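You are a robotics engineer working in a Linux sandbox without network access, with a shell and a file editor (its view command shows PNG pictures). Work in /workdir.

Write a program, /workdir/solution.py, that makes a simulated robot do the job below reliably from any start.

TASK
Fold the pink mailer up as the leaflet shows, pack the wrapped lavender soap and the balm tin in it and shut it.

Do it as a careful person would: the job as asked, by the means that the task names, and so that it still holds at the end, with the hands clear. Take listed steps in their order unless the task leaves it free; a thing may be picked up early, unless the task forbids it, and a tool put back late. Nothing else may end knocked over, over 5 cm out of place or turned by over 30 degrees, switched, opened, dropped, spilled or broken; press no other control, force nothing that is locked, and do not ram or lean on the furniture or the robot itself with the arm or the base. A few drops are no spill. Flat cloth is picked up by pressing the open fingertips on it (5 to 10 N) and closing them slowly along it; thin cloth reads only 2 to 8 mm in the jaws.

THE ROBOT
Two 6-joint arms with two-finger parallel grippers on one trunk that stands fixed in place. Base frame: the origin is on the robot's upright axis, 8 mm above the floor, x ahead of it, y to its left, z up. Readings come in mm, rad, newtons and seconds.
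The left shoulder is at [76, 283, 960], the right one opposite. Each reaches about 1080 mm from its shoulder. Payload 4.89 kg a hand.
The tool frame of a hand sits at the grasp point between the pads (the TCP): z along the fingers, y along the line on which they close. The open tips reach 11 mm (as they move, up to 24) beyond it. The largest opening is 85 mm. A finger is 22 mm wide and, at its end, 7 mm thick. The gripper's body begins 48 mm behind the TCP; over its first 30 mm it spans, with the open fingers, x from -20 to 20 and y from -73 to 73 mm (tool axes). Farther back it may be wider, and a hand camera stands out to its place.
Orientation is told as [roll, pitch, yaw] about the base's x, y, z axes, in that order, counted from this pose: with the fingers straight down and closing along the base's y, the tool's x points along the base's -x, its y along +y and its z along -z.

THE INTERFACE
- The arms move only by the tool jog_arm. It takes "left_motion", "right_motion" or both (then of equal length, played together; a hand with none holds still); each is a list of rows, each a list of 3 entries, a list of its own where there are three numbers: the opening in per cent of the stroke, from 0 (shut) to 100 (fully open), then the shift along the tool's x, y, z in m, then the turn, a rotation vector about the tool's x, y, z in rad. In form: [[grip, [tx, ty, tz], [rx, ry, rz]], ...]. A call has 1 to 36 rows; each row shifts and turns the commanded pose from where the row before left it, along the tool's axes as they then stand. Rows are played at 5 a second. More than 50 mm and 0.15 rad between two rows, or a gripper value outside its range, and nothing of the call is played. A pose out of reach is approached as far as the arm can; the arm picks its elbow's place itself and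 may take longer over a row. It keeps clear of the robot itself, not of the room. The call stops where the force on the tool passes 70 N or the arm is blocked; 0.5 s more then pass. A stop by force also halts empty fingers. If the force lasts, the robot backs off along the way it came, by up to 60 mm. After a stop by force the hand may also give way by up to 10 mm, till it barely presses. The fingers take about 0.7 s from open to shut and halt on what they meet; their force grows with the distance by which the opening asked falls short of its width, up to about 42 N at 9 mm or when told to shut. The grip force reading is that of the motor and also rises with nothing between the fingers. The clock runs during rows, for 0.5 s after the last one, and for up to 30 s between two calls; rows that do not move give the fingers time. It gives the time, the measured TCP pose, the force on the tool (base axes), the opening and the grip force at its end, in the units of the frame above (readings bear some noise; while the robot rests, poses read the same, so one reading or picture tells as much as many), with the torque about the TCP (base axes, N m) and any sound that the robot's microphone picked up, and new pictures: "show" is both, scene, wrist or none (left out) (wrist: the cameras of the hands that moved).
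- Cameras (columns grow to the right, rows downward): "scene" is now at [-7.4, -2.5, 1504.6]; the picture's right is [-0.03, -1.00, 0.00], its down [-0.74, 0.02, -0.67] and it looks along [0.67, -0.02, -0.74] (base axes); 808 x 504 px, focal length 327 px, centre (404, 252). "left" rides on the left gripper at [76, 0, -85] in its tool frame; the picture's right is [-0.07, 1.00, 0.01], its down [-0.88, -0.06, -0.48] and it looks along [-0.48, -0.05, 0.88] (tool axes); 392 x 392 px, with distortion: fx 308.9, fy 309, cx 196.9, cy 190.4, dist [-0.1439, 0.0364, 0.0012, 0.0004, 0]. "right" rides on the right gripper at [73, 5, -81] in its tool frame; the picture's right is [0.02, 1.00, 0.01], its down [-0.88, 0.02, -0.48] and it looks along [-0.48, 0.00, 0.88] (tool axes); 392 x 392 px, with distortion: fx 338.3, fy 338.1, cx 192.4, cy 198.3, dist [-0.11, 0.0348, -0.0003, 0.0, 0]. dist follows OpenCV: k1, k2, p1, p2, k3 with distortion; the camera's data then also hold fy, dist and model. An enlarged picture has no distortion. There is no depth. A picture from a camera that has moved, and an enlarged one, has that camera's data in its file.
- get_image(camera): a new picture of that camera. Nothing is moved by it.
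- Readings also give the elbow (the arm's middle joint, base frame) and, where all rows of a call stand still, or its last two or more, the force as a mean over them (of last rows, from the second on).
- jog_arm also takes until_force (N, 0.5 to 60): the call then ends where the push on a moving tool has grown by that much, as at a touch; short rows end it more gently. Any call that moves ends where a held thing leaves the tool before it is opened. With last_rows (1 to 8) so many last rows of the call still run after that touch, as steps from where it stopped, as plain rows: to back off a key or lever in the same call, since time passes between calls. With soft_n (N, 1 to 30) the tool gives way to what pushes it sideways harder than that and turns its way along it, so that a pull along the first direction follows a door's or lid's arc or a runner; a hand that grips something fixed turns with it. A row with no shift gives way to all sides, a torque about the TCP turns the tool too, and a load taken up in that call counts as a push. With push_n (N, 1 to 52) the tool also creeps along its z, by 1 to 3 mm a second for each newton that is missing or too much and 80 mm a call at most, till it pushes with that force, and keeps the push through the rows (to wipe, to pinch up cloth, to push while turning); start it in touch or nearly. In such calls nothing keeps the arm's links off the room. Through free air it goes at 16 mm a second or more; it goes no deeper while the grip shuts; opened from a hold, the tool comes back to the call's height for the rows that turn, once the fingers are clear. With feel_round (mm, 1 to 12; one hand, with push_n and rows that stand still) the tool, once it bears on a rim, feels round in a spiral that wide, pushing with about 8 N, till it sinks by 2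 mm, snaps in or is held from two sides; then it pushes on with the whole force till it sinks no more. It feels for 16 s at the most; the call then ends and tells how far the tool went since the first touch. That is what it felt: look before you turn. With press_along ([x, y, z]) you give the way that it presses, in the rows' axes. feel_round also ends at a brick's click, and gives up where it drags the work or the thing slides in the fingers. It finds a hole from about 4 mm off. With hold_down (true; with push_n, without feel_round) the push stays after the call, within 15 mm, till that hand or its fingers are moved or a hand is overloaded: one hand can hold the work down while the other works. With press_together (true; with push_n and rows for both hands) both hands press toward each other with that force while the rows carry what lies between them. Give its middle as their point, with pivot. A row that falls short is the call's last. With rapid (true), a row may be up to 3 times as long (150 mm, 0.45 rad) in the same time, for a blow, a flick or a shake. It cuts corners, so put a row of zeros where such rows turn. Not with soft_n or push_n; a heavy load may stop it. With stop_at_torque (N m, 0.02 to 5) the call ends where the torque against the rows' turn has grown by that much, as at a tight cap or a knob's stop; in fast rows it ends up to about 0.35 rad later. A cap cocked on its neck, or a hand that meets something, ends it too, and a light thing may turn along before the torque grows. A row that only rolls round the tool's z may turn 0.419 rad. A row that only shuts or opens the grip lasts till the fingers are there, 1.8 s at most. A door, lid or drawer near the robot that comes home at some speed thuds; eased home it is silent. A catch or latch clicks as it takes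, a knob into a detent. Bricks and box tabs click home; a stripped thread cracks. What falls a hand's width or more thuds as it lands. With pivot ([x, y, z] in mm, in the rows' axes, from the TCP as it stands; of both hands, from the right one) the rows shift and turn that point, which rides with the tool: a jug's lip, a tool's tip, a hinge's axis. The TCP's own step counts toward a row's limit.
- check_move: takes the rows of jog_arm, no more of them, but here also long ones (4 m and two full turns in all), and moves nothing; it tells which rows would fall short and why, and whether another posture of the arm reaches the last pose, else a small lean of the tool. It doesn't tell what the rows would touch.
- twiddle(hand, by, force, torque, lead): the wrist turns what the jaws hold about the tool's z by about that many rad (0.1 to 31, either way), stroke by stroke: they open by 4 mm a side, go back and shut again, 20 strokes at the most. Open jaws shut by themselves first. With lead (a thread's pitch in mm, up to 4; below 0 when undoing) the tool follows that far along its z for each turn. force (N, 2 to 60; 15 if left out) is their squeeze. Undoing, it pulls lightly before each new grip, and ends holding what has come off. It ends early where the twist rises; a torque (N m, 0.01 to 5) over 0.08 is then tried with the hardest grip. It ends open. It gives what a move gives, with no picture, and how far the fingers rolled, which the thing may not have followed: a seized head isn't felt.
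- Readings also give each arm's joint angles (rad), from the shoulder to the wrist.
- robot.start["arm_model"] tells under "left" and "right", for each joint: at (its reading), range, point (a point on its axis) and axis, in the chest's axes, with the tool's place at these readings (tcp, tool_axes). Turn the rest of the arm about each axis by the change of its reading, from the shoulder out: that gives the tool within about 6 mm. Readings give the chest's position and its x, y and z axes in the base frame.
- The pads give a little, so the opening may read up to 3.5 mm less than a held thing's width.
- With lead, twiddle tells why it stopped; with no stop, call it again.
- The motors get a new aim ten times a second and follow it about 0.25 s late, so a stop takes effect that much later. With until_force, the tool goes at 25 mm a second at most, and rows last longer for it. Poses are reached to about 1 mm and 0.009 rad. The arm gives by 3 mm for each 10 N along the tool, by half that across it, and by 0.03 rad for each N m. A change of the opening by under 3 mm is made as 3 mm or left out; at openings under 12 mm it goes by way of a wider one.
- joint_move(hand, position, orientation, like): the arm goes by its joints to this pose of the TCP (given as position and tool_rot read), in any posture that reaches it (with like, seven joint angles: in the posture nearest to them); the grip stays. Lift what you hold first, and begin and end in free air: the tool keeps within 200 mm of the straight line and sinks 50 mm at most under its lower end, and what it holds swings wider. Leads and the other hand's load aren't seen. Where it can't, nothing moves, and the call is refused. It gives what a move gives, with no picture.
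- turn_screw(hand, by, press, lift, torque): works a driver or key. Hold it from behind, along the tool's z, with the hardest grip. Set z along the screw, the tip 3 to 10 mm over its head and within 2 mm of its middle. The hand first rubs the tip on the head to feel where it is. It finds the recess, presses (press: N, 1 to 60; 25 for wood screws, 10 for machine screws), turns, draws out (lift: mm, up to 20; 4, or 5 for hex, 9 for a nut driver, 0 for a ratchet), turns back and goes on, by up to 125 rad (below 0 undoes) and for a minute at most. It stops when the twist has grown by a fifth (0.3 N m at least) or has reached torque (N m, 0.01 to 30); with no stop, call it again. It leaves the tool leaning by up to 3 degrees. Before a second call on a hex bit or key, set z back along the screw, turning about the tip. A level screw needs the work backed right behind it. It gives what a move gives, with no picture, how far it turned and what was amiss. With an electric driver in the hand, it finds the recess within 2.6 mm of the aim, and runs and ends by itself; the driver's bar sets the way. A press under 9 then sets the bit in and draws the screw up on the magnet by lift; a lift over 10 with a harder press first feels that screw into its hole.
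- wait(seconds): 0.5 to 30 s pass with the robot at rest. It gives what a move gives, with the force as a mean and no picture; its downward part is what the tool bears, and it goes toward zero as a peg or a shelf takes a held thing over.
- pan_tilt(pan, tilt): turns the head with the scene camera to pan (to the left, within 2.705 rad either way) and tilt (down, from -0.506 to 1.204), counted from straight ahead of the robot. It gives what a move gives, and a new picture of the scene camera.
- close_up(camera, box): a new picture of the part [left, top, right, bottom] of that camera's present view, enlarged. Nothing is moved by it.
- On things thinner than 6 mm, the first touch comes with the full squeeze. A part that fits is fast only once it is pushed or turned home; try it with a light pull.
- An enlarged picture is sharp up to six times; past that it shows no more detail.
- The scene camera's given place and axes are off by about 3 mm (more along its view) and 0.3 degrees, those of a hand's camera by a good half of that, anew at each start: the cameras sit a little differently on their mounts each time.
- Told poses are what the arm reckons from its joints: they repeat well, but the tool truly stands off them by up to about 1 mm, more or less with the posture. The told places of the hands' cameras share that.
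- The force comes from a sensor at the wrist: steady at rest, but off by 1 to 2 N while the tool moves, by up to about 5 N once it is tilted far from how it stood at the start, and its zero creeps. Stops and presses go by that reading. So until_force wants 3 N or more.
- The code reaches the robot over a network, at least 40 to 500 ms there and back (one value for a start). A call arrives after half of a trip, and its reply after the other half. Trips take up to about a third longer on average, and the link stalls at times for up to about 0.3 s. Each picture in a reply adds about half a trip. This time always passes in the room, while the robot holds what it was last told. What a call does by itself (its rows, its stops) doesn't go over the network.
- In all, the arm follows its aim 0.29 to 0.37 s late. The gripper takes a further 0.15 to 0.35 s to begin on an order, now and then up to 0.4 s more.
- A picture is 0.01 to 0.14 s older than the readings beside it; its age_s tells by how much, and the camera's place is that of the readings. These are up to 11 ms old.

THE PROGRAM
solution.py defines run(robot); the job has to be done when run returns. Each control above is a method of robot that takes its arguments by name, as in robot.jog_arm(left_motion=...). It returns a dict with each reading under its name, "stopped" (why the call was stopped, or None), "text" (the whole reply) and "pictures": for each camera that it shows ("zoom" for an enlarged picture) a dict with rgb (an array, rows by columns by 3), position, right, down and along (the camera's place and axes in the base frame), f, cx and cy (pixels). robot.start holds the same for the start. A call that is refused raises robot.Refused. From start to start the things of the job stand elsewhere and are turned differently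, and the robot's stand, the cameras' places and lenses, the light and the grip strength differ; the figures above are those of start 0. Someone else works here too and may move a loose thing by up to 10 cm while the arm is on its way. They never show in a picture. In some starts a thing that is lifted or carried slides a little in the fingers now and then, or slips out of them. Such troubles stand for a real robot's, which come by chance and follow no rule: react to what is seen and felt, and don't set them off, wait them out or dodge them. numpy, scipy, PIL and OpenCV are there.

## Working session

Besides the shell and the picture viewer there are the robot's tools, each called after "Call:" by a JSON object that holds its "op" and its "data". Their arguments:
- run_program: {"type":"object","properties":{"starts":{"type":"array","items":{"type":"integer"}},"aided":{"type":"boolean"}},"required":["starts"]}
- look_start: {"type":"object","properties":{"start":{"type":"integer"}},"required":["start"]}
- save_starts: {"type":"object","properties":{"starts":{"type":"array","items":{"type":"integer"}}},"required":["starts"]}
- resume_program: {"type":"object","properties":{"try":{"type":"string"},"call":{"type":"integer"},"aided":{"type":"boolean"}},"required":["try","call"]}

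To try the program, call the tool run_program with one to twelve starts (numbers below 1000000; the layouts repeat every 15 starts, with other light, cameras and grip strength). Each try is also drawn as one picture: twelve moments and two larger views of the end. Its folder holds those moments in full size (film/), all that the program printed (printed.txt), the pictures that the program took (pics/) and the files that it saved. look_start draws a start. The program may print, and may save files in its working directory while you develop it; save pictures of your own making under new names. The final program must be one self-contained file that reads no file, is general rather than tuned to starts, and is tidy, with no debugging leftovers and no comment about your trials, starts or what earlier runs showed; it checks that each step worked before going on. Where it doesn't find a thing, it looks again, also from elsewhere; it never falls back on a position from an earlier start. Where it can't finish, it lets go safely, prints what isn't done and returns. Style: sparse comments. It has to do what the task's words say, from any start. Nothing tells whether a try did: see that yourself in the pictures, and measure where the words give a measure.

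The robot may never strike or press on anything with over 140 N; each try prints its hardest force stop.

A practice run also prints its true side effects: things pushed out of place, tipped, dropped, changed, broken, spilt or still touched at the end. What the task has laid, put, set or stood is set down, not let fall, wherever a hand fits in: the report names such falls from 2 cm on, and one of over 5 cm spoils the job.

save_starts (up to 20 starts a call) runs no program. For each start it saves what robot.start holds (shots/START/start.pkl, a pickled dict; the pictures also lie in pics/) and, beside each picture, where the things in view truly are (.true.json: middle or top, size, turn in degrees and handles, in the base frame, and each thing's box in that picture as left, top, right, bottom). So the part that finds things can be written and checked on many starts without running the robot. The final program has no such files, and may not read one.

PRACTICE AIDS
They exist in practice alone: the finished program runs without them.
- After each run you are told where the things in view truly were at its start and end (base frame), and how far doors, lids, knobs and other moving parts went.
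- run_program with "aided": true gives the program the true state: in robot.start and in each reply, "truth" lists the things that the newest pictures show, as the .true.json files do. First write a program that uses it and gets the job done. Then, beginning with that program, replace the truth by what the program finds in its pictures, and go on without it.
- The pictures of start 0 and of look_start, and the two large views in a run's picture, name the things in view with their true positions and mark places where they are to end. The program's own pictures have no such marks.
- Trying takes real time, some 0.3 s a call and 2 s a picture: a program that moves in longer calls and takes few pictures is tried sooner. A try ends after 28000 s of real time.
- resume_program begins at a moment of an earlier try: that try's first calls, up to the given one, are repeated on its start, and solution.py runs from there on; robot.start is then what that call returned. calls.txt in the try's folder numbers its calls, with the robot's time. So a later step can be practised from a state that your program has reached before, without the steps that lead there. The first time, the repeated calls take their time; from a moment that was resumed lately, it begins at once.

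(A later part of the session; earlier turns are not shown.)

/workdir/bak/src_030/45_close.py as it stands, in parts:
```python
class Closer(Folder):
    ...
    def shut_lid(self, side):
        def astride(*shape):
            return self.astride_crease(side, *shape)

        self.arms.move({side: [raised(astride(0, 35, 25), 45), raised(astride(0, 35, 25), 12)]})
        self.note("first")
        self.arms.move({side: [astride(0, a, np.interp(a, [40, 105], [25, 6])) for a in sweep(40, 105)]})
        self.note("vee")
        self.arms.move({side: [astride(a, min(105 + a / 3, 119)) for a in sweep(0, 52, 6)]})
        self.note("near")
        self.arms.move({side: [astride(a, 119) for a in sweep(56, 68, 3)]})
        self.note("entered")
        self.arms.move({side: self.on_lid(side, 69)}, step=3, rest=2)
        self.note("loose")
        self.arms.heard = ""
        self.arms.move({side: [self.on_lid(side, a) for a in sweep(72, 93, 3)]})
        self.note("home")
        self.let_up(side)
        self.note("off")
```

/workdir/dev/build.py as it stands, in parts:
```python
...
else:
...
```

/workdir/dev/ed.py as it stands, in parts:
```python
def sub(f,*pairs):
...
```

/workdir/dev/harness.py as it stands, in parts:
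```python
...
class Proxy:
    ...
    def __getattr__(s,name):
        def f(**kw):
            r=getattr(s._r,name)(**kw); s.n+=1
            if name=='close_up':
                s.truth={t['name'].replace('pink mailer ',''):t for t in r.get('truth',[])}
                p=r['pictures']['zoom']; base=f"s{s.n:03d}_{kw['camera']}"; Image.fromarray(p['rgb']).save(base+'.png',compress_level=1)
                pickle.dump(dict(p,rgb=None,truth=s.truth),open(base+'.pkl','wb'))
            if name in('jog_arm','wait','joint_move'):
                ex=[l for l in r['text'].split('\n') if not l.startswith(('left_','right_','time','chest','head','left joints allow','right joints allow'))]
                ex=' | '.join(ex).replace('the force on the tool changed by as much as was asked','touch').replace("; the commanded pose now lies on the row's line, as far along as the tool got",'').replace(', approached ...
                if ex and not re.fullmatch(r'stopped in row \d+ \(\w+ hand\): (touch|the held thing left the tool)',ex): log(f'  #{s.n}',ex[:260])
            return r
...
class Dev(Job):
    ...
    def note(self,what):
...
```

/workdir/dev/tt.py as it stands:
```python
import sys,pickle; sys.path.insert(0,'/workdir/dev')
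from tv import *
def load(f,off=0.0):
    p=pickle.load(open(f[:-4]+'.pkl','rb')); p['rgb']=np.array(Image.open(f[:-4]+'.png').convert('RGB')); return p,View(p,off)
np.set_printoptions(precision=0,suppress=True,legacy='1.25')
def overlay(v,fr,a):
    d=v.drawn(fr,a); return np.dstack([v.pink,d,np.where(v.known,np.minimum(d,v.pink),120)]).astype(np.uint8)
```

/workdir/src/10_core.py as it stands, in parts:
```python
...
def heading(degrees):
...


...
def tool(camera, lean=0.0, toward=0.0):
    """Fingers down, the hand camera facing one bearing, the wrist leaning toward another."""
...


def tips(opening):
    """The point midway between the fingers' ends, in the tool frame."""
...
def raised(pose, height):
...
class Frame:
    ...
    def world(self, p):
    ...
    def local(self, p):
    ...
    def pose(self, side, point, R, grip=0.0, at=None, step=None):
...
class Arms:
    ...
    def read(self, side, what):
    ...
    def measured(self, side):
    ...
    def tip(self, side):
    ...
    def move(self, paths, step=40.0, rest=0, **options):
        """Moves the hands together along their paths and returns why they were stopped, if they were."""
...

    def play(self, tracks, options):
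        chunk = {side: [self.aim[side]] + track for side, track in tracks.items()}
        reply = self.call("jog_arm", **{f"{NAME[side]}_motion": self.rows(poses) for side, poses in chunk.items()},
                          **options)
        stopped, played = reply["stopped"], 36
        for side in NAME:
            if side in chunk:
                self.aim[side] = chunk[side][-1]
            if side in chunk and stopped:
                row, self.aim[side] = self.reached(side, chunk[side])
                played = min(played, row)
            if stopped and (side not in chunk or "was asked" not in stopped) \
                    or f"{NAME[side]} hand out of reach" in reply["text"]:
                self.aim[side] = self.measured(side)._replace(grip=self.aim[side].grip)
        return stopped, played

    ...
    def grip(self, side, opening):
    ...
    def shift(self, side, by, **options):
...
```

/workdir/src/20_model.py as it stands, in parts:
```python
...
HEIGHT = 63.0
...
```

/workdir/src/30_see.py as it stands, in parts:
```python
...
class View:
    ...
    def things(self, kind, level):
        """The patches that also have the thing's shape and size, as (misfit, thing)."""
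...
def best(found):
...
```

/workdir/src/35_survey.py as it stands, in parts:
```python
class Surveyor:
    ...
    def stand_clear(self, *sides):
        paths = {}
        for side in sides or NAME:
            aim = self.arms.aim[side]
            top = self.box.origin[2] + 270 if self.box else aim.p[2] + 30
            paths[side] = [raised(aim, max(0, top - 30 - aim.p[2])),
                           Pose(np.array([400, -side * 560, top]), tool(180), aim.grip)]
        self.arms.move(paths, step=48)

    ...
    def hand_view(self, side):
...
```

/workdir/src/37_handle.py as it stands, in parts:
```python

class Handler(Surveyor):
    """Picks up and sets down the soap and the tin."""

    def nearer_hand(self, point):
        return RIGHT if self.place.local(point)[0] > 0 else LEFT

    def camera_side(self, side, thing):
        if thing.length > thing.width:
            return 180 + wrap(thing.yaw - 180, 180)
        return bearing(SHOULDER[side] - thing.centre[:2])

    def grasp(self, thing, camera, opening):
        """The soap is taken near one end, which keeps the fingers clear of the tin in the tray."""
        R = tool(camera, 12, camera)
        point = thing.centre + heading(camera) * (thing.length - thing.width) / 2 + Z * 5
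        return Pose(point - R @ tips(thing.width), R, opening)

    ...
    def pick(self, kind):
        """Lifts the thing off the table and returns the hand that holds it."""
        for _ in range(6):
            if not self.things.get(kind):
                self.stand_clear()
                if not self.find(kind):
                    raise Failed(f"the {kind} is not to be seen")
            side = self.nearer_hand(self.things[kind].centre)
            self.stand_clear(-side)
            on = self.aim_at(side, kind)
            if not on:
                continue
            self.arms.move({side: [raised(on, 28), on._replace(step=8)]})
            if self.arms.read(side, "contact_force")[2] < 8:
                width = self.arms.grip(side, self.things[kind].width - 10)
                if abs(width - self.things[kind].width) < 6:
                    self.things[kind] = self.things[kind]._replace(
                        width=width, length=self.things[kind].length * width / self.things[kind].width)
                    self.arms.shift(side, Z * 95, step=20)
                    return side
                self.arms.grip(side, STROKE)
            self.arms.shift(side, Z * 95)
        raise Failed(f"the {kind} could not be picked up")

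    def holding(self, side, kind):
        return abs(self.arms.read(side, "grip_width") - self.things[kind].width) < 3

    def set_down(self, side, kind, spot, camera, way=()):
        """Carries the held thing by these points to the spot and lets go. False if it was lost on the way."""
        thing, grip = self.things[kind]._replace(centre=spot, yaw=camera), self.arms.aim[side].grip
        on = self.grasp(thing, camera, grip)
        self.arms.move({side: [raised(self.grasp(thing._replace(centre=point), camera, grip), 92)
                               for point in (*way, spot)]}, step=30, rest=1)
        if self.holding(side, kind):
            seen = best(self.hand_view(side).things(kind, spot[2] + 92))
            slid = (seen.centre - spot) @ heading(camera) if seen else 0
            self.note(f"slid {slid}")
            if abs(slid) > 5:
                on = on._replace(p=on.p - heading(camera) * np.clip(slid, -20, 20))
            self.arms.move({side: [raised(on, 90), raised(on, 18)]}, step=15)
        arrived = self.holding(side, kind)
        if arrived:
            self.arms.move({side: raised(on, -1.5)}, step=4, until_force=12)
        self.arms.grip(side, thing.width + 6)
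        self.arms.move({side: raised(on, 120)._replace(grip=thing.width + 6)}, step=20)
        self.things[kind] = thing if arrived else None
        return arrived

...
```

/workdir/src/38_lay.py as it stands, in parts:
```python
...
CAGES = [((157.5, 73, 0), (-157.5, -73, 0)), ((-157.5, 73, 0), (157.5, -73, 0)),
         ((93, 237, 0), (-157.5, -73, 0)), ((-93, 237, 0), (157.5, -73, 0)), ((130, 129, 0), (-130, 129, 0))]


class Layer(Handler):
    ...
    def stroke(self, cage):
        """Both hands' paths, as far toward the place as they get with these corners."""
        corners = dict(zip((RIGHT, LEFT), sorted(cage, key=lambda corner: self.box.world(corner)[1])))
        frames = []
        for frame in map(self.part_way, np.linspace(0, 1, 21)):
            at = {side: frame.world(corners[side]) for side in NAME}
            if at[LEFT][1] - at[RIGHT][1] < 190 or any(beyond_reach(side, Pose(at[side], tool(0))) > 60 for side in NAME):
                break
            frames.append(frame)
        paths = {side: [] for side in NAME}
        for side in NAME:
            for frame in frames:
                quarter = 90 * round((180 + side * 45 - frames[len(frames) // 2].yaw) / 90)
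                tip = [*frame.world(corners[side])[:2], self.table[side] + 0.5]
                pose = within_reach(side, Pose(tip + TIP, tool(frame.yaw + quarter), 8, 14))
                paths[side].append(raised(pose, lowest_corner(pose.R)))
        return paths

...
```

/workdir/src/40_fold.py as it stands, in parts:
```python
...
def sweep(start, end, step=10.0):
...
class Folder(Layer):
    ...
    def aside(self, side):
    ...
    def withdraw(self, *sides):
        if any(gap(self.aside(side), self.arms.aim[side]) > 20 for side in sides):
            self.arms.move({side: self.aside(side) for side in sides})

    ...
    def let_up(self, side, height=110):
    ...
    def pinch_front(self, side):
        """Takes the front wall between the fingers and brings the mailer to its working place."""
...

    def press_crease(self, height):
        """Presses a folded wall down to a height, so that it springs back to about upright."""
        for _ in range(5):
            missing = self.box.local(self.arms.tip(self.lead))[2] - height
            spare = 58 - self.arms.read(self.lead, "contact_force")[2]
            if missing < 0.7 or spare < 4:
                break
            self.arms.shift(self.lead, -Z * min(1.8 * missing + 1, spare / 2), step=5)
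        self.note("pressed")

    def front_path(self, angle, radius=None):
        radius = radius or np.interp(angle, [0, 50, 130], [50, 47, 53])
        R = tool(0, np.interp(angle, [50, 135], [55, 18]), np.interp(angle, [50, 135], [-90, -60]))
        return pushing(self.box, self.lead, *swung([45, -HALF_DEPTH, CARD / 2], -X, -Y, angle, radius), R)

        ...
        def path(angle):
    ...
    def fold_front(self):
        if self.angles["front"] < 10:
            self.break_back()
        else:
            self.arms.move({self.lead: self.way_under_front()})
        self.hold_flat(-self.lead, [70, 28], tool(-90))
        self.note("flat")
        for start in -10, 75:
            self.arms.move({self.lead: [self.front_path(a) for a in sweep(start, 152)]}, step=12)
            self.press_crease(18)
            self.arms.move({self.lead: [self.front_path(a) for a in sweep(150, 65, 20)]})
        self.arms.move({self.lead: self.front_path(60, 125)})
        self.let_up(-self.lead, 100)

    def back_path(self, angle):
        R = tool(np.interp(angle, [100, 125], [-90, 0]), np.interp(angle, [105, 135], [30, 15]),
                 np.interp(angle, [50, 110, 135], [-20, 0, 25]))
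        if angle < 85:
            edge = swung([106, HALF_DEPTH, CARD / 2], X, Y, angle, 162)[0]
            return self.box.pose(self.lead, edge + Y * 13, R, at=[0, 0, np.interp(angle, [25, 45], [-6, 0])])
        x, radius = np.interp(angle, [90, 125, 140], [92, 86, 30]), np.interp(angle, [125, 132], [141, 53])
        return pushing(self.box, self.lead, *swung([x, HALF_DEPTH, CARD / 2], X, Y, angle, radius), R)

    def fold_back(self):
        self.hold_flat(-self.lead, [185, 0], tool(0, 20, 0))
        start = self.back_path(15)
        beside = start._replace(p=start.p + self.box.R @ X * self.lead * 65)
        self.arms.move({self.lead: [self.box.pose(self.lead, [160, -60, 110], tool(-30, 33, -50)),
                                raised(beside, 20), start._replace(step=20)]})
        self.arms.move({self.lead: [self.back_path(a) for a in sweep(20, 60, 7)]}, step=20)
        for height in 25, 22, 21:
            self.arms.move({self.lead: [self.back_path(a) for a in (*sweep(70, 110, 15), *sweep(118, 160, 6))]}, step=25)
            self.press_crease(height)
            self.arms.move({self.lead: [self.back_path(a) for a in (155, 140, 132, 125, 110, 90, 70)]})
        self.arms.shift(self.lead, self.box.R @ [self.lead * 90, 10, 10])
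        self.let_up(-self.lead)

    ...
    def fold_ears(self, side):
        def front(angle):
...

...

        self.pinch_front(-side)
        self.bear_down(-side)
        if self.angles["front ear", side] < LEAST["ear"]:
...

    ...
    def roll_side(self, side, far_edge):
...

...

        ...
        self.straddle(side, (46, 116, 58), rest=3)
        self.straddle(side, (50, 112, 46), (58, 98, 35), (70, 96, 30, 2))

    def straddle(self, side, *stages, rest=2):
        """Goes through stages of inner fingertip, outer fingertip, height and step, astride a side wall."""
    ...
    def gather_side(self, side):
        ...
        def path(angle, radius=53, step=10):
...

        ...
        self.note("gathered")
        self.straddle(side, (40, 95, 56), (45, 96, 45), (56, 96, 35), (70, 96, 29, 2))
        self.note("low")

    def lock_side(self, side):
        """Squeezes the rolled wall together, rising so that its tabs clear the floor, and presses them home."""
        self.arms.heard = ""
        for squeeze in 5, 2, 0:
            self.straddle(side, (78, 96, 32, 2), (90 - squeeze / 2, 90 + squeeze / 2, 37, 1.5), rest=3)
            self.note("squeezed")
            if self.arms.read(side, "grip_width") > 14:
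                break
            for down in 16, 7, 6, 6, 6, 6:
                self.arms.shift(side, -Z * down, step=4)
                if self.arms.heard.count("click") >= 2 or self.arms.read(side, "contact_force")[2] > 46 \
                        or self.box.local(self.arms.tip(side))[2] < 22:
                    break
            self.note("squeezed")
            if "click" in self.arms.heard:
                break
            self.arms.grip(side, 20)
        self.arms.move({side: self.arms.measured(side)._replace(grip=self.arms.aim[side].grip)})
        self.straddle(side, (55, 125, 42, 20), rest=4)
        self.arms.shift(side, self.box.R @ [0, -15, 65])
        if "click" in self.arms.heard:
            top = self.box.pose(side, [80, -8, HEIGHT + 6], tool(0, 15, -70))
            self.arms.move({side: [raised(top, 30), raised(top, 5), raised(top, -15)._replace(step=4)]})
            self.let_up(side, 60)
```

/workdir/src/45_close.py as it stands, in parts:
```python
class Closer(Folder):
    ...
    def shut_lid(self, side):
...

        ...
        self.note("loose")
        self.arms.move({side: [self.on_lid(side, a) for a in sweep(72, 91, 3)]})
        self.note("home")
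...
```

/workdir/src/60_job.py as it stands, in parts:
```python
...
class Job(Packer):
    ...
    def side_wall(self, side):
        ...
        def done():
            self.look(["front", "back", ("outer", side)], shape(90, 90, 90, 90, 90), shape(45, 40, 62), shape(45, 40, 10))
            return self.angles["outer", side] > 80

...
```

```bash
cd /workdir && dev/l 045 | grep -E '^045|^=(wall|back)'
```

```text
045_start10
=back 96 103 p r(31,13,25)F(5,-4,54) 108 p r(31,10,22)F(4,-8,54) 112 p r(31,9,21)F(3,-8,48) 119 look [94,95,81][370,240]: f=80 b=92 l=0 lfe=-43 lbe=-33 rfe=-43 rbe=-33 | m(0,-3,1)y-0 rbe=-31
=wallR 166 178 s l(-38,-55,38)F(3,-2,12)g2.7 r(91,-11,35)F(-3,0,-5)g9.2 #181 click,click 181 s l(-37,-55,37)F(5,2,8)g2.7 r(91,-10,30)F(3,-8,42)g9.7 193 look [93,92,56][130,139,231]: f=89 b=87 ro=87 | m(1,-3,0)y0 riw=94 rwt=85
=wallL 194 206 s l(-91,-11,35)F(3,1,-6)g9.2 r(38,-57,37)F(-1,-1,12)g2.7 #208 click,click 208 s l(-91,-9,30)F(-1,-6,27)g9.7 r(38,-56,36)F(-3,3,9)g2.7 220 look [93,63,93][133,150,243]: f=88 b=90 | m(0,-4,0)y-0
045_start12
=back 77 84 p r(32,9,22)F(8,-14,49) 88 p r(30,8,20)F(2,-10,32) 92 p r(30,8,20)F(3,-10,32) 99 look [96,95,81][494,310]: f=82 b=96 l=-5 lfe=-46 lbe=-33 rfe=-45 rbe=-33 |rbe=-40
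=wallR 146 158 s l(-36,-57,41)F(1,1,10)g2.7 r(89,-11,36)F(-5,-1,-5)g15.1 168 look [97,85,88][89,113,193]: b=91 ro=51 rt=40 ri=62 | m(-1,-2,-1)y1 riw=59 row=51 rwt=53 175 s l(-37,-57,41)F(-1,1,10)g2.7 r(91,-11,35)F(0,-1,-7)g9.7 #178 click,click 178 s l(-38,-57,40)F(1,4,5)g2.7 r(90,-10,29)F(3,-10,41)g9.7 190 look [97,87,56][142,161,135]: f=89 b=91 ro=91 | m(-2,-2,-1)y0
=wallL 191 202 s l(-95,-9,53)F(-14,1,27)g26.5 r(43,-56,37)F(13,-1,9)g3.1 212 look [94,90,82][81,82,153]: lo=33 lt=40 li=62 | m(-2,-2,-1)y1 lfe=84 low=30 lwt=74 219 s l(-89,-12,37)F(2,0,-5)g18.5 r(37,-56,38)F(-2,0,13)g2.7 229 look [96,90,82][87,103,92]: lo=50 | m(-1,-2,-1)y-0 lbe=86 liw=42 low=50 236 s l(-89,-12,38)F(1,-1,-5)g17.2 r(38,-57,37)F(0,0,12)g2.7 246 look [97,95,84][144,153,137]: lo=89 | m(-1,-2,-1)y0 lwt=82
045_start14
=back 126 132 p l(-31,12,32)F(-5,1,55) 136 p l(-31,11,31)F(-6,0,54) 140 p l(-31,9,31)F(-6,-1,55) 147 look [95,78,93][422,219]: b=82 l=6 lfe=-38 lbe=-33 rfe=-38 rbe=-33 |rbe=-8 153 p l(-31,9,32)F(-6,-2,55) 157 p l(-31,9,31)F(-3,-3,56) 160 p l(-31,9,32)F(-3,-1,54) 167 look [95,78,93][438,98]: b=84 lfe=-38 rfe=-37 | 174 p l(-32,7,28)F(-4,-7,58) 178 p l(-31,7,29)F(-4,-5,55) 181 p l(-32,8,32)F(-3,-2,54) 188 look [96,79,94][426,82]: f=80 b=92 l=-2 rfe=-39 |rbe=-15
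=wallR 251 263 s l(-39,-61,36)F(2,-1,12)g3.1 r(91,-7,35)F(-4,0,-5)g9.2 #264 click,click 264 s l(-38,-61,36)F(2,1,10)g3.1 r(91,-5,30)F(-1,-3,18)g9.6 276 look [97,91,68][163,177,369]: f=88 ro=88 |
=wallL 277 288 s l(-92,-17,37)F(1,1,0)g4.8 289 s l(-91,-17,21)F(1,0,0)g4.8 291 s l(-91,-17,36)F(3,1,0)g3.1 295 s l(-91,-16,5)F(3,-2,9)g3.1 r(40,-50,43)F(1,0,24)g3.1 297 s l(-91,-18,36)F(1,0,-3)g3.1 r(40,-51,43)F(2,-2,26)g3.1 301 s r(40,-49,42)F(0,5,23)g3.6 312 look [97,91,94][94,98,25]: f=88 b=91 | 323 s l(-90,-17,35)F(2,0,-3)g9.2 #324 click,click 324 s l(-90,-17,30)F(1,-2,18)g9.6 336 look [97,57,95][197,237,507]: f=89 b=91 lo=89 |
045_start9
=back 98 103 p l(-32,12,32)F(-3,-7,56) 108 p l(-31,7,20)F(-1,-19,51) 112 p l(-30,7,21)F(0,-13,41) 119 look [96,82,94][478,330]: f=80 b=92 l=0 lfe=-45 lbe=-33 rfe=-43 rbe=-33 | m(-1,0,1)y1 lbe=-40
=wallR 166 178 s l(-38,-56,40)F(4,0,16)g3.1 r(88,-12,35)F(-3,0,-5)g15.5 188 look [96,90,94][78,106,213]: b=88 ro=49 rt=40 ri=62 |riw=50 row=50 rwt=52 195 s l(-39,-56,40)F(3,2,15)g2.7 r(89,-12,35)F(-1,0,-8)g9.7 #197 click,click 197 s l(-39,-56,39)F(5,4,12)g2.7 r(89,-11,29)F(4,-4,25)g9.7 209 look [96,92,62][144,166,137]: ro=91 |
=wallL 210 221 s l(-90,-12,38)F(6,1,-4)g16.4 r(35,-58,38)F(-5,-1,11)g3.1 231 look [95,91,92][81,111,228]: b=88 lo=50 lt=40 li=62 |liw=49 low=50 lwt=50 238 s l(-92,-10,37)F(2,-1,-6)g9.2 r(36,-57,38)F(-3,1,11)g2.7 #240 click,click 240 s l(-91,-10,31)F(1,-6,30)g9.7 r(36,-57,37)F(-5,4,8)g2.7 252 look [97,56,93][146,168,139]: b=89 lo=88 |
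```

```bash
cd /workdir && cat /tmp/t2.py; python3 /tmp/t2.py 045_start14 | head -40; ls runs/045_start14 | grep -v '^s[0-9]'; sed -n 70,84p runs/045_start14/calls.txt | cut -c1-200
```

```text
import sys; sys.path.insert(0,'/workdir/dev')
from tt import *
for run in sys.argv[1:]:
  s=int(run.split('start')[1]); st0=util.start(s); print(run)
  S={l.split(' ',1)[0]:l.strip().split(' ',2)[2] for l in open(f'runs/{run}/states.txt')}
  for side,h in NAME.items():
    R0=Rotation.from_euler('xyz',st0[h+'_tool_rot']).as_matrix()@np.diag([-1,1,-1]); c=st0['pictures'][h]; A0=np.array([c['right'],c['down'],c['along']]).T
    M=R0.T@A0; t=R0.T@(np.array(c['position'])-st0[h+'_position']); out=[]
    for f in sorted(glob.glob(f'runs/{run}/s*_{h}.pkl')):
        n=int(f.split('/s')[-1][:3]); k=[m for m in (n,n+1) if str(m) in S]
        if not k: continue
        aim=eval(S[str(k[0])])['aim'][side]; p=pickle.load(open(f,'rb')); R=np.array([p['right'],p['down'],p['along']]).T@M.T
        out.append(f"{n}:{np.array(p['position'])-R@t-aim.p}{Rotation.from_matrix(R@aim.R.T).as_rotvec()*1000}".replace('. ',',').replace(' ','').replace('.',''))
    print(h,*out[:4],*out[-2:])
045_start14
left 38:[0,0,-1][1,-0,5] 40:[-0,0,-0][1,0,2] 124:[-3,-1,-2][-2,-0,7] 146:[-4,-0,-2][2,3,3] 428:[0,-0,1][1,-0,1] 448:[0,-1,-1][-0,-1,-1]
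right 53:[-0,1,1][-2,-2,3] 55:[1,1,1][-2,-2,2] 125:[5,-1,-2][-5,-1,-1] 147:[4,-2,-1][-3,-4,8] 429:[-0,0,-1][-4,-2,4] 449:[-0,1,-0][-4,1,5]
calls.txt
film
film.png
log.txt
pics
printed.txt
solution.py
states.txt
70 123.5 s close_up
71 124.0 s close_up
72 124.6 s close_up
73 125.2 s close_up
74 126.7 s wait
75 134.9 s jog_arm
76 137.8 s jog_arm
77 142.3 s jog_arm
78 142.6 s close_up
79 151.1 s jog_arm
80 154.0 s jog_arm
81 158.5 s jog_arm
82 158.8 s close_up
83 167.5 s jog_arm
84 170.4 s jog_arm
```

```bash
cd /workdir && cat dev/ed.py && cat > /tmp/e.py <<'EOF'
import sys; sys.path.insert(0,'/workdir/dev')
from ed import sub
sub('10','''    def play(self, tracks, options):''','''    def park(self, paths, step=40.0):
        """Moves to rest in free air, where the readings show any drift of the commanded poses."""
        self.move(paths, step, rest=3)
        for side in paths:
            if np.linalg.norm(self.measured(side).p - self.aim[side].p) > 2:
                self.aim[side] = self.aim[side]._replace(p=self.measured(side).p)

    def play(self, tracks, options):''')
sub('35','self.arms.move(paths, step=48)','self.arms.park(paths, step=48)')
sub('40','self.arms.move({side: self.aside(side) for side in sides})','self.arms.park({side: self.aside(side) for side in sides})',
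 ('    def press_crease','    def front_path'),'''    def press_crease(self, height, forward=0.0):
        """Presses a folded wall down to a height, so that it springs back to about upright."""
        way = self.box.R @ [0, -forward, -1]
        for _ in range(6):
            missing = self.box.local(self.arms.tip(self.lead))[2] - height
            spare = 63 - np.linalg.norm(self.arms.read(self.lead, "contact_force"))
            if missing < 1 or spare < 4:
                break
            self.arms.shift(self.lead, way * min(1.8 * missing + 1, spare / 3), step=5)
        self.note("pressed")

''',
 'self.press_crease(18)','self.press_crease(19)',
 'self.press_crease(height)\n            self.arms.move({self.lead: [self.back','self.press_crease(height, 0.2)\n            self.arms.move({self.lead: [self.back',
 '[141, 53])','[141, 55])',
 '''        self.straddle(side, (50, 112, 46), (58, 98, 35), (70, 96, 30, 2))
''','',
 '''        self.straddle(side, (40, 95, 56), (45, 96, 45), (56, 96, 35), (70, 96, 29, 2))
        self.note("low")
''','',
 ('    def lock_side',None),'''    def lock_side(self, side):
        """Squeezes the rolled wall together and strokes it down till its tabs click home."""
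        self.straddle(side, (40, 96, 57), (45, 96, 45), (54, 96, 35), rest=0)
        for squeeze in 5, 5, 3, 1:
            # Low and rising fingers let the tabs ride over the floor.
            self.straddle(side, (58, 96, 28), (58, 96, 10))
            self.note("low")
            self.straddle(side, (90 - squeeze / 2, 90 + squeeze / 2, 26, 1.5), rest=3)
            self.note("squeezed")
            width = self.arms.read(side, "grip_width")
            for down in (12, 7, 6, 6, 6) if 7 < width < 12 else ():
                self.arms.shift(side, -Z * down, step=4)
                if self.arms.heard.count("click") >= 2 or self.arms.read(side, "contact_force")[2] > 44 \\
                        or self.box.local(self.arms.tip(side))[2] < 11:
                    break
            self.note("squeezed")
            self.arms.move({side: self.arms.measured(side)._replace(grip=squeeze)})
            if "click" in self.arms.heard or width < 7:
                break
            self.straddle(side, (62, 100, 28), rest=3)
        self.straddle(side, (55, 125, 42, 10), rest=4)
        self.arms.shift(side, self.box.R @ [0, -15, 65])
        if "click" in self.arms.heard:
            top = self.box.pose(side, [80, -8, HEIGHT + 6], tool(0, 15, -70))
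            self.arms.move({side: [raised(top, 30), raised(top, 5), raised(top, -15)._replace(step=4)]})
            self.let_up(side, 60)
''')
sub('60','''            self.pinch_front(-side)
            if self.angles["back"] < 87''','''            self.arms.heard = ""
            self.pinch_front(-side)
            if self.angles["back"] < 87''','return self.angles["outer", side] > 80','return self.angles["outer", side] > 80 and "click" in self.arms.heard')
sub('45','sweep(72, 91, 3)','sweep(72, 93, 3)')
sub('38','''        frames = []
        for frame in map(self.part_way, np.linspace(0, 1, 21)):''','''        travel = np.linalg.norm(self.place.world(cage) - self.box.world(cage), axis=1).max()
        frames = []
        for frame in map(self.part_way, np.linspace(0, 1 + CAGE_SLACK / travel, 21)):''',
 '(-130, 129, 0))]\n','(-130, 129, 0))]\nCAGE_SLACK = 5.0\n')
EOF
python3 /tmp/e.py && grep -n "straddle(side, (55" -B3 -A3 src/40_fold.py
```

```text
def sub(f,*pairs):
    import glob
    f,=glob.glob('/workdir/src/'+f+'*'); s=open(f).read()
    for a,b in zip(pairs[::2],pairs[1::2]):
        if isinstance(a,tuple):
            i=s.index(a[0]); j=s.index(a[1],i) if a[1] else len(s); s=s[:i]+b+s[j:]
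        else:
            assert s.count(a)==1,(f,a,s.count(a)); s=s.replace(a,b)
    open(f,'w').write(s)
238-            if "click" in self.arms.heard or width < 7:
239-                break
240-            self.straddle(side, (62, 100, 28), rest=3)
241:        self.straddle(side, (55, 125, 42, 10), rest=4)
242-        self.arms.shift(side, self.box.R @ [0, -15, 65])
243-        if "click" in self.arms.heard:
244-            top = self.box.pose(side, [80, -8, HEIGHT + 6], tool(0, 15, -70))
```

```bash
cd /workdir && cat > /tmp/e.py <<'EOF'
import sys; sys.path.insert(0,'/workdir/dev')
from ed import sub
sub('40','''            self.arms.move({side: self.arms.measured(side)._replace(grip=squeeze)})
            if "click" in self.arms.heard or width < 7:
                break
            self.straddle(side, (62, 100, 28), rest=3)
''','''            self.arms.move({side: self.arms.measured(side)._replace(grip=24)}, step=3, rest=2)
            if "click" in self.arms.heard or width < 7:
                break
''')
sub('37','''                    self.arms.shift(side, Z * 95, step=20)
''','''                    self.as_picked = self.in_hand(side, kind)
                    self.arms.shift(side, Z * 95, step=20)
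''',
'''    def holding(self''','''    def in_hand(self, side, kind):
        """Where the hand camera sees the held thing, along the tool's x."""
        here = self.arms.measured(side)
        seen = best(self.hand_view(side).things(kind, (here.p + here.R @ tips(here.grip))[2] - GRASP_HEIGHT))
        return (seen.centre - here.p) @ here.R[:, 0] if seen else np.nan

    def holding(self''',
'''            seen = best(self.hand_view(side).things(kind, spot[2] + 92))
            slid = (seen.centre - spot) @ heading(camera) if seen else 0
''','''            slid = self.in_hand(side, kind) - self.as_picked
''','if abs(slid) > 5:','if abs(slid) > 3:',
'/ 2 + Z * 5\n','/ 2 + Z * GRASP_HEIGHT\n',
'\n\nclass Handler(Surveyor):\n    """Picks up and sets down the soap and the tin."""\n','\n\nGRASP_HEIGHT = 5.0\n\n\nclass Handler(Surveyor):\n    """Picks up and sets down the soap and the tin."""\n\n    as_picked = np.nan\n')
EOF
python3 /tmp/e.py && echo low squeezed > dev/names && python3 dev/build.py dev wallR wallL 045_start12 -q
```

```text
resume 045_start12 146
```

Call:
{"op": "resume_program", "data": {"try": "045_start12", "call": 146, "aided": true}}

```text
start 12: the program ran to its end; ended at 559 s after 69 calls; force stops 2, the hardest at 92 N; side effects: none; picture: runs/046_start12/film.png
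truly, at the start (base frame, mm): pink mailer middle [781.0, -121.0, 740.0], turned -112.0 degrees; wrapped lavender soap middle [1040.0, 276.0, 749.0], turned -90.0 degrees; pink mailer inside top [785.0, -123.0, 742.0], turned -112.0 degrees; balm tin middle [904.0, -405.0, 748.0], turned 15.0 degrees; pink mailer right front ear middle [658.0, -196.0, 740.0], turned to -0.0 degrees (shut 90.0, open 0.0); pink mailer right inner wall middle [710.0, -302.0, 740.0], turned to 0.0 degrees (shut 90.0, open 0.0); pink mailer right wall top middle [722.0, -270.0, 740.0], turned to 0.0 degrees (shut 90.0, open 0.0); pink mailer right outer wall middle [735.0, -238.0, 740.0], turned to -0.0 degrees (shut 90.0, open 0.0); pink mailer front wall middle [700.0, -89.0, 740.0], turned to 0.0 degrees (shut 90.0, open 0.0)
truly, at the end (base frame, mm): pink mailer middle [745.0, -111.0, 740.0], turned -93.0 degrees; wrapped lavender soap middle [1040.0, 276.0, 749.0], turned -90.0 degrees; pink mailer inside top [749.0, -111.0, 742.0], turned -93.0 degrees; balm tin middle [904.0, -405.0, 748.0], turned 15.0 degrees
truly, parts that move: pink mailer right front ear turns from 90 (shut) to 0 (open) degrees: -0 at the start, -78.9 to 155.5 on the way, 89.5 at the end; pink mailer right inner wall turns from 90 (shut) to 0 (open) degrees: 0 at the start, 0 to 110.7 on the way, 94.2 at the end; pink mailer right wall top turns from 90 (shut) to 0 (open) degrees: 0 at the start, 0 to 99.3 on the way, 85.5 at the end; pink mailer right outer wall turns from 90 (shut) to 0 (open) degrees: -0 at the start, -0 to 90.4 on the way, 89.6 at the end; pink mailer front wall turns from 90 (shut) to 0 (open) degrees: 0 at the start, 0 to 162.6 on the way, 89.6 at the end; pink mailer left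 outer wall turns from 90 (shut) to 0 (open) degrees: -0 at the start, -0 to 90.4 on the way, 89.6 at the end; pink mailer right back ear turns from 90 (shut) to 0 (open) degrees: 0 at the start, -75.8 to 157.3 on the way, 89.5 at the end; pink mailer left front ear turns from 90 (shut) to 0 (open) degrees: -0 at the start, -78.9 to 159.7 on the way, 89.5 at the end
```

```bash
cd /workdir && dev/l
```

```text
046_start12
=wallR 147 159 low: l(-38,-58,39)F(-1,0,8)g2.7 r(77,-12,11)F(-1,-1,1)g38.0 | m(-1,-2,-1)y0 lbe=84 l=-4 riw=54 rwt=99 161 s l(-37,-57,41)F(-1,1,10)g3.1 r(92,-11,22)F(-1,0,-12)g9.7 | m(2,0,5)y0 riw=111 rwt=69 #167 click,click 167 s l(-37,-57,39)F(1,4,6)g2.7 r(90,-11,11)F(1,-13,49)g9.2 | m(0,-1,-1)y0 riw=97 rwt=83 #169 stops so far: 1,the hardest at 92 N | stopped in row 3 (right hand): the force on the tool passed its limit at 92 N (the readings are from after the stop) 169 trouble: a hand was stopped: stopped in row 3 (right hand): the force on the tool passed its limit at 92 N (the readings are from after the stop); the commanded pose is now the measured one #170 stops so far: 1,the hardest at 92 N #171 stops so far: 1,the hardest at 92 N #172 stops so far: 1,the hardest at 92 N #173 stops so far: 1,the hardest at 92 N 176 look [97,0,90][176,172,356]: f=91 b=91 l=-5 lfe=98 lbe=86 ro=88 | m(0,0,-1)y1 #177 stops so far: 1,the hardest at 92 N
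=wallL 177 #178 stops so far: 1,the hardest at 92 N #179 stops so far: 1,the hardest at 92 N #180 stops so far: 1,the hardest at 92 N #181 stops so far: 1,the hardest at 92 N #182 stops so far: 1,the hardest at 92 N #183 stops so far: 1,the hardest at 92 N #184 stops so far: 1,the hardest at 92 N #185 stops so far: 1,the hardest at 92 N #186 stops so far: 1,the hardest at 92 N #187 stops so far: 1,the hardest at 92 N #188 stops so far: 1,the hardest at 92 N #189 stops so far: 1,the hardest at 92 N 189 low: l(-77,-11,9)F(-1,-1,2)g39.7 r(38,-55,35)F(-1,0,10)g2.7 | m(1,1,-1)y0 liw=54 lwt=99 #191 stops so far: 1,the hardest at 92 N 191 s l(-92,-10,20)F(-1,-1,-14)g10.1 r(36,-55,38)F(-1,0,14)g3.1 | m(-2,3,6)y0 liw=110 lwt=70 #193 stops so far: 1,the hardest at 92 N #194 stops so far: 1,the hardest at 92 N #195 stops so far: 1,the hardest at 92 N 195 s l(-90,-10,10)F(1,-2,18)g9.2 r(37,-55,35)F(-4,3,10)g2.7 |lwt=73 #197 stops so far: 1,the hardest at 92 N #198 stops so far: 1,the hardest at 92 N 198 low: l(-78,-11,8)F(-1,0,0)g38.0 r(38,-55,35)F(-3,0,10)g2.7 | m(2,1,-1)y0 liw=101 lwt=78 #200 stops so far: 1,the hardest at 92 N 200 s l(-90,-10,22)F(5,-1,-3)g9.7 r(37,-55,35)F(-3,0,12)g2.7 | m(0,2,1)y0 #202 stops so far: 1,the hardest at 92 N #203 stops so far: 1,the hardest at 92 N #204 click,click | stops so far: 1,the hardest at 92 N 204 s l(-90,-11,20)F(-3,-10,38)g9.2 r(37,-55,35)F(-5,3,9)g2.7 | m(0,2,-1)y0 #206 stops so far: 2,the hardest at 92 N | stopped in row 3 (left hand): the force on the tool passed its limit at 70 N (the readings are from after the stop) 206 trouble: a hand was stopped: stopped in row 3 (left hand): the force on the tool passed its limit at 70 N (the readings are from after the stop); the commanded pose is now the measured one #207 stops so far: 2,the hardest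 at 92 N #208 stops so far: 2,the hardest at 92 N #209 stops so far: 2,the hardest at 92 N #210 stops so far: 2,the hardest at 92 N #211 stops so far: 2,the hardest at 92 N 214 look [96,0,93][178,174,330]: lo=90 | m(0,-1,-1)y1 #215 stops so far: 2,the hardest at 92 N
== done t=558 real=275 
```

```bash
cd /workdir && cat > /tmp/e.py <<'EOF'
import sys; sys.path.insert(0,'/workdir/dev')
from ed import sub
sub('40',('        for squeeze in 5, 5, 3, 1','        self.straddle(side, (55, 125'),'''        for squeeze in 5, 5, 3, 1:
            # Low and rising fingers let the tabs ride over the floor.
            self.straddle(side, (58, 96, 28), (58, 96, 9), (84, 96, 15, 2.2), (84, 96, 33, 3))
            self.note("low")
            width = self.arms.grip(side, squeeze)
            for down in (12, 7, 6, 6, 6) if 7 < width < 12 else ():
                self.arms.shift(side, -Z * down, step=4)
                if self.arms.heard.count("click") >= 2 or self.arms.read(side, "contact_force")[2] > 44 \\
                        or self.box.local(self.arms.tip(side))[2] < 22:
                    break
            self.note("squeezed")
            self.arms.move({side: self.arms.measured(side)._replace(grip=squeeze)})
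            self.arms.grip(side, 24)
            if "click" in self.arms.heard or width < 7:
                break
''')
EOF
python3 /tmp/e.py && sed -i "s/'left joints allow'/'stops so far','left joints allow'/" dev/harness.py && python3 dev/build.py dev wallR wallL 045_start12 -q
```

```text
resume 045_start12 146
```

Call:
{"op": "resume_program", "data": {"try": "045_start12", "call": 146, "aided": true}}

```text
start 12: the program ran to its end; ended at 558 s after 69 calls; force stops 0; side effects: none; picture: runs/047_start12/film.png
truly, at the start (base frame, mm): pink mailer middle [781.0, -121.0, 740.0], turned -112.0 degrees; wrapped lavender soap middle [1040.0, 276.0, 749.0], turned -90.0 degrees; pink mailer inside top [785.0, -123.0, 742.0], turned -112.0 degrees; balm tin middle [904.0, -405.0, 748.0], turned 15.0 degrees; pink mailer right front ear middle [658.0, -196.0, 740.0], turned to -0.0 degrees (shut 90.0, open 0.0); pink mailer right inner wall middle [710.0, -302.0, 740.0], turned to 0.0 degrees (shut 90.0, open 0.0); pink mailer right wall top middle [722.0, -270.0, 740.0], turned to 0.0 degrees (shut 90.0, open 0.0); pink mailer right outer wall middle [735.0, -238.0, 740.0], turned to -0.0 degrees (shut 90.0, open 0.0); pink mailer front wall middle [700.0, -89.0, 740.0], turned to 0.0 degrees (shut 90.0, open 0.0)
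truly, at the end (base frame, mm): pink mailer middle [743.0, -110.0, 740.0], turned -93.0 degrees; pink mailer inside top [747.0, -110.0, 742.0], turned -93.0 degrees; balm tin middle [904.0, -405.0, 748.0], turned 15.0 degrees; pink mailer right lid wing middle [797.0, -218.0, 859.0], turned to 1.1 degrees (shut 90.0, open 0.0); pink mailer left lid wing middle [808.0, -8.0, 859.0], turned to -0.0 degrees (shut 90.0, open 0.0); pink mailer left wall top middle [748.0, -19.0, 804.0], turned to 88.0 degrees (shut 90.0, open 0.0); pink mailer right wall top middle [738.0, -200.0, 804.0], turned to 87.3 degrees (shut 90.0, open 0.0); pink mailer left front ear middle [716.0, -18.0, 771.0], turned to 89.5 degrees (shut 90.0, open 0.0); pink mailer right front ear middle [707.0, -198.0, 771.0], turned to 89.5 degrees (shut 90.0, open 0.0); pink mailer left outer wall middle [748.0, -16.0, 772.0], turned to 89.6 degrees (shut 90.0, open 0.0); pink mailer right outer wall middle [738.0, -203.0, 772.0], turned to 89.6 degrees (shut 90.0, open 0.0); pink mailer left inner wall middle [747.0, -23.0, 773.0], turned to 91.3 degrees (shut 90.0, open 0.0); pink mailer right inner wall middle [738.0, -196.0, 773.0], turned to 92.1 degrees (shut 90.0, open 0.0); pink mailer left back ear middle [779.0, -21.0, 771.0], turned to 89.5 degrees (shut 90.0, open 0.0); pink mailer right back ear middle [769.0, -201.0, 771.0], turned to 89.5 degrees (shut 90.0, open 0.0); pink mailer tuck flap middle [808.0, -113.0, 941.0], turned to -0.0 degrees (shut 90.0, open 0.0)
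truly, parts that move: pink mailer right front ear turns from 90 (shut) to 0 (open) degrees: -0 at the start, -0 to 90 on the way, 89.5 at the end; pink mailer right inner wall turns from 90 (shut) to 0 (open) degrees: 0 at the start, 0 to 110.5 on the way, 92.1 at the end; pink mailer right wall top turns from 90 (shut) to 0 (open) degrees: 0 at the start, 0 to 99 on the way, 87.3 at the end; pink mailer right outer wall turns from 90 (shut) to 0 (open) degrees: -0 at the start, -0 to 90.4 on the way, 89.6 at the end; pink mailer front wall turns from 90 (shut) to 0 (open) degrees: 0 at the start, 0 to 91.7 on the way, 90.2 at the end; pink mailer left inner wall turns from 90 (shut) to 0 (open) degrees: 0.2 at the start, 0.2 to 109.9 on the way, 91.3 at the end; pink mailer left front ear turns from 90 (shut) to 0 (open) degrees: 90.1 at the start, 88.8 to 90.1 on the way, 89.5 at the end; pink mailer right lid wing turns from 90 (shut) to 0 (open) degrees: 0 at the start, 0 to 1.1 on the way, 1.1 at the end
```

```bash
cd /workdir && dev/l
```

```text
047_start12
=wallR 147 161 low: l(-37,-56,40)F(1,-1,15)g3.1 r(90,-10,32)F(-1,0,-3)g11.1 | m(1,0,2)y0 lbe=84 l=-4 riw=108 rwt=70 #166 click,click 166 s l(-37,-56,39)F(1,3,12)g2.7 r(90,-9,28)F(1,-11,39)g9.7 | m(0,1,-1)y0 riw=99 rwt=82 180 look [97,86,58][144,163,261]: f=89 b=91 l=-5 lfe=98 lbe=86 | m(-1,-2,-1)y1
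=wallL 181 194 low: l(-91,-10,30)F(-1,-1,-6)g10.5 r(38,-54,38)F(0,1,12)g3.1 | m(-2,3,4)y0 liw=109 lwt=69 #200 click,click 200 s l(-90,-9,22)F(-7,-8,36)g9.7 r(39,-54,36)F(-1,4,8)g2.7 | m(1,2,-1)y0 liw=101 lwt=80 214 look [97,30,84][121,126,197]: f=90 b=91 | m(-1,-2,-1)y0
== done t=557 real=312 
```

```bash
cd /workdir && sed -i 's/self.arms.tip(side))\[2\] < 22:/self.arms.tip(side))[2] < 18:/' src/40_fold.py && : > dev/names && python3 dev/build.py dev lay back 045_start14 -q
```

```text
resume 045_start14 74
```

Call:
{"op": "resume_program", "data": {"try": "045_start14", "call": 74, "aided": true}}

```text
start 14: the program ran to its end; ended at 281 s after 61 calls; force stops 0; side effects: none; picture: runs/048_start14/film.png
truly, at the start (base frame, mm): pink mailer middle [755.0, 26.0, 734.0], turned -126.0 degrees; wrapped lavender soap middle [664.0, 301.0, 743.0], turned 139.0 degrees; pink mailer inside top [758.0, 24.0, 736.0], turned -126.0 degrees; balm tin middle [976.0, -238.0, 741.0], turned 168.0 degrees; shampoo bottle middle [642.0, 490.0, 815.0], turned 126.0 degrees; hair tonic bottle middle [759.0, 487.0, 808.0], turned -94.0 degrees; pink mailer right inner wall middle [642.0, -132.0, 734.0], turned to 0.0 degrees (shut 90.0, open 0.0); pink mailer right lid wing middle [836.0, -161.0, 734.0], turned to 0.0 degrees (shut 90.0, open 0.0); pink mailer right back ear middle [758.0, -118.0, 734.0], turned to 0.0 degrees (shut 90.0, open 0.0); pink mailer left front ear middle [751.0, 170.0, 734.0], turned to -0.0 degrees (shut 90.0, open 0.0); pink mailer right wall top middle [662.0, -104.0, 734.0], turned to 0.0 degrees (shut 90.0, open 0.0); pink mailer right outer wall middle [682.0, -76.0, 734.0], turned to -0.0 degrees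 (shut 90.0, open 0.0); pink mailer front wall middle [683.0, 77.0, 734.0], turned to 0.0 degrees (shut 90.0, open 0.0); pink mailer left inner wall middle [868.0, 184.0, 734.0], turned to 0.0 degrees (shut 90.0, open 0.0); pink mailer left wall top middle [848.0, 156.0, 734.0], turned to 0.0 degrees (shut 90.0, open 0.0); pink mailer left outer wall middle [827.0, 128.0, 734.0], turned to -0.0 degrees (shut 90.0, open 0.0)
truly, at the end (base frame, mm): pink mailer middle [691.0, 4.0, 734.0], turned -89.0 degrees; wrapped lavender soap middle [903.0, 304.0, 743.0], turned 172.0 degrees; pink mailer inside top [695.0, 4.0, 736.0], turned -89.0 degrees; balm tin middle [925.0, -275.0, 741.0], turned 166.0 degrees; pink mailer right front ear middle [614.0, -105.0, 762.0], turned to -43.2 degrees (shut 90.0, open 0.0); pink mailer left front ear middle [611.0, 111.0, 762.0], turned to -43.1 degrees (shut 90.0, open 0.0); pink mailer left lid wing middle [737.0, 110.0, 852.0], turned to 0.1 degrees (shut 90.0, open 0.0); pink mailer right lid wing middle [740.0, -101.0, 852.0], turned to 0.1 degrees (shut 90.0, open 0.0); pink mailer left inner wall middle [688.0, 198.0, 734.0], turned to -0.0 degrees (shut 90.0, open 0.0); pink mailer right inner wall middle [694.0, -190.0, 734.0], turned to 0.2 degrees (shut 90.0, open 0.0); pink mailer left wall top middle [688.0, 164.0, 734.0], turned to -0.0 degrees (shut 90.0, open 0.0); pink mailer right wall top middle [693.0, -156.0, 734.0], turned to -0.2 degrees (shut 90.0, open 0.0); pink mailer right outer wall middle [693.0, -121.0, 734.0], turned to 0.0 degrees (shut 90.0, open 0.0); pink mailer left outer wall middle [689.0, 129.0, 734.0], turned to 0.1 degrees (shut 90.0, open 0.0); shampoo bottle middle [642.0, 490.0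, 815.0], turned 126.0 degrees; pink mailer tuck flap middle [736.0, 5.0, 935.0], turned to -0.0 degrees (shut 90.0, open 0.0)
truly, parts that move: pink mailer right inner wall turns from 90 (shut) to 0 (open) degrees: 0 at the start, 0 to 0.3 on the way, 0.2 at the end; pink mailer right lid wing turns from 90 (shut) to 0 (open) degrees: 0 at the start, 0 to 0.2 on the way, 0.1 at the end; pink mailer right back ear turns from 90 (shut) to 0 (open) degrees: 0 at the start, -70.3 to 0.2 on the way, -35.3 at the end; pink mailer left front ear turns from 90 (shut) to 0 (open) degrees: -0 at the start, -78.9 to -0 on the way, -43.1 at the end; pink mailer right wall top turns from 90 (shut) to 0 (open) degrees: 0 at the start, -0.3 to 0.1 on the way, -0.2 at the end; pink mailer right outer wall turns from 90 (shut) to 0 (open) degrees: -0 at the start, -0 to 0.7 on the way, 0 at the end; pink mailer front wall turns from 90 (shut) to 0 (open) degrees: 0 at the start, 0 to 161.8 on the way, 81.6 at the end; pink mailer left inner wall turns from 90 (shut) to 0 (open) degrees: 0 at the start, 0 to 0 on the way, -0 at the end
```

```bash
cd /workdir && dev/l
```

```text
048_start14
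=lay 75 79 blank: |
=front 80 91 p l(-45,-6,20)F(-1,3,32) 96 p l(-46,-8,20)F(-1,1,30) 103 look [97,79,89][280,367]: f=95 b=32 lfe=-41 rfe=-43 |fw=95 lfe=-43 rfe=-43
=back 104 114 p l(-33,7,27)F(-7,-4,58) 122 p l(-32,5,21)F(-3,-5,57) 127 p l(-32,5,21)F(-3,-4,50) 134 look [97,82,95][592,353]: f=81 b=92 l=2 lfe=-42 lbe=-33 rfe=-43 rbe=-33 |
== done t=281 real=186 
```

```bash
cd /workdir && cp -r src bak/src_048 && python3 dev/build.py dev survey shut -q
```

```text
(no output)
```

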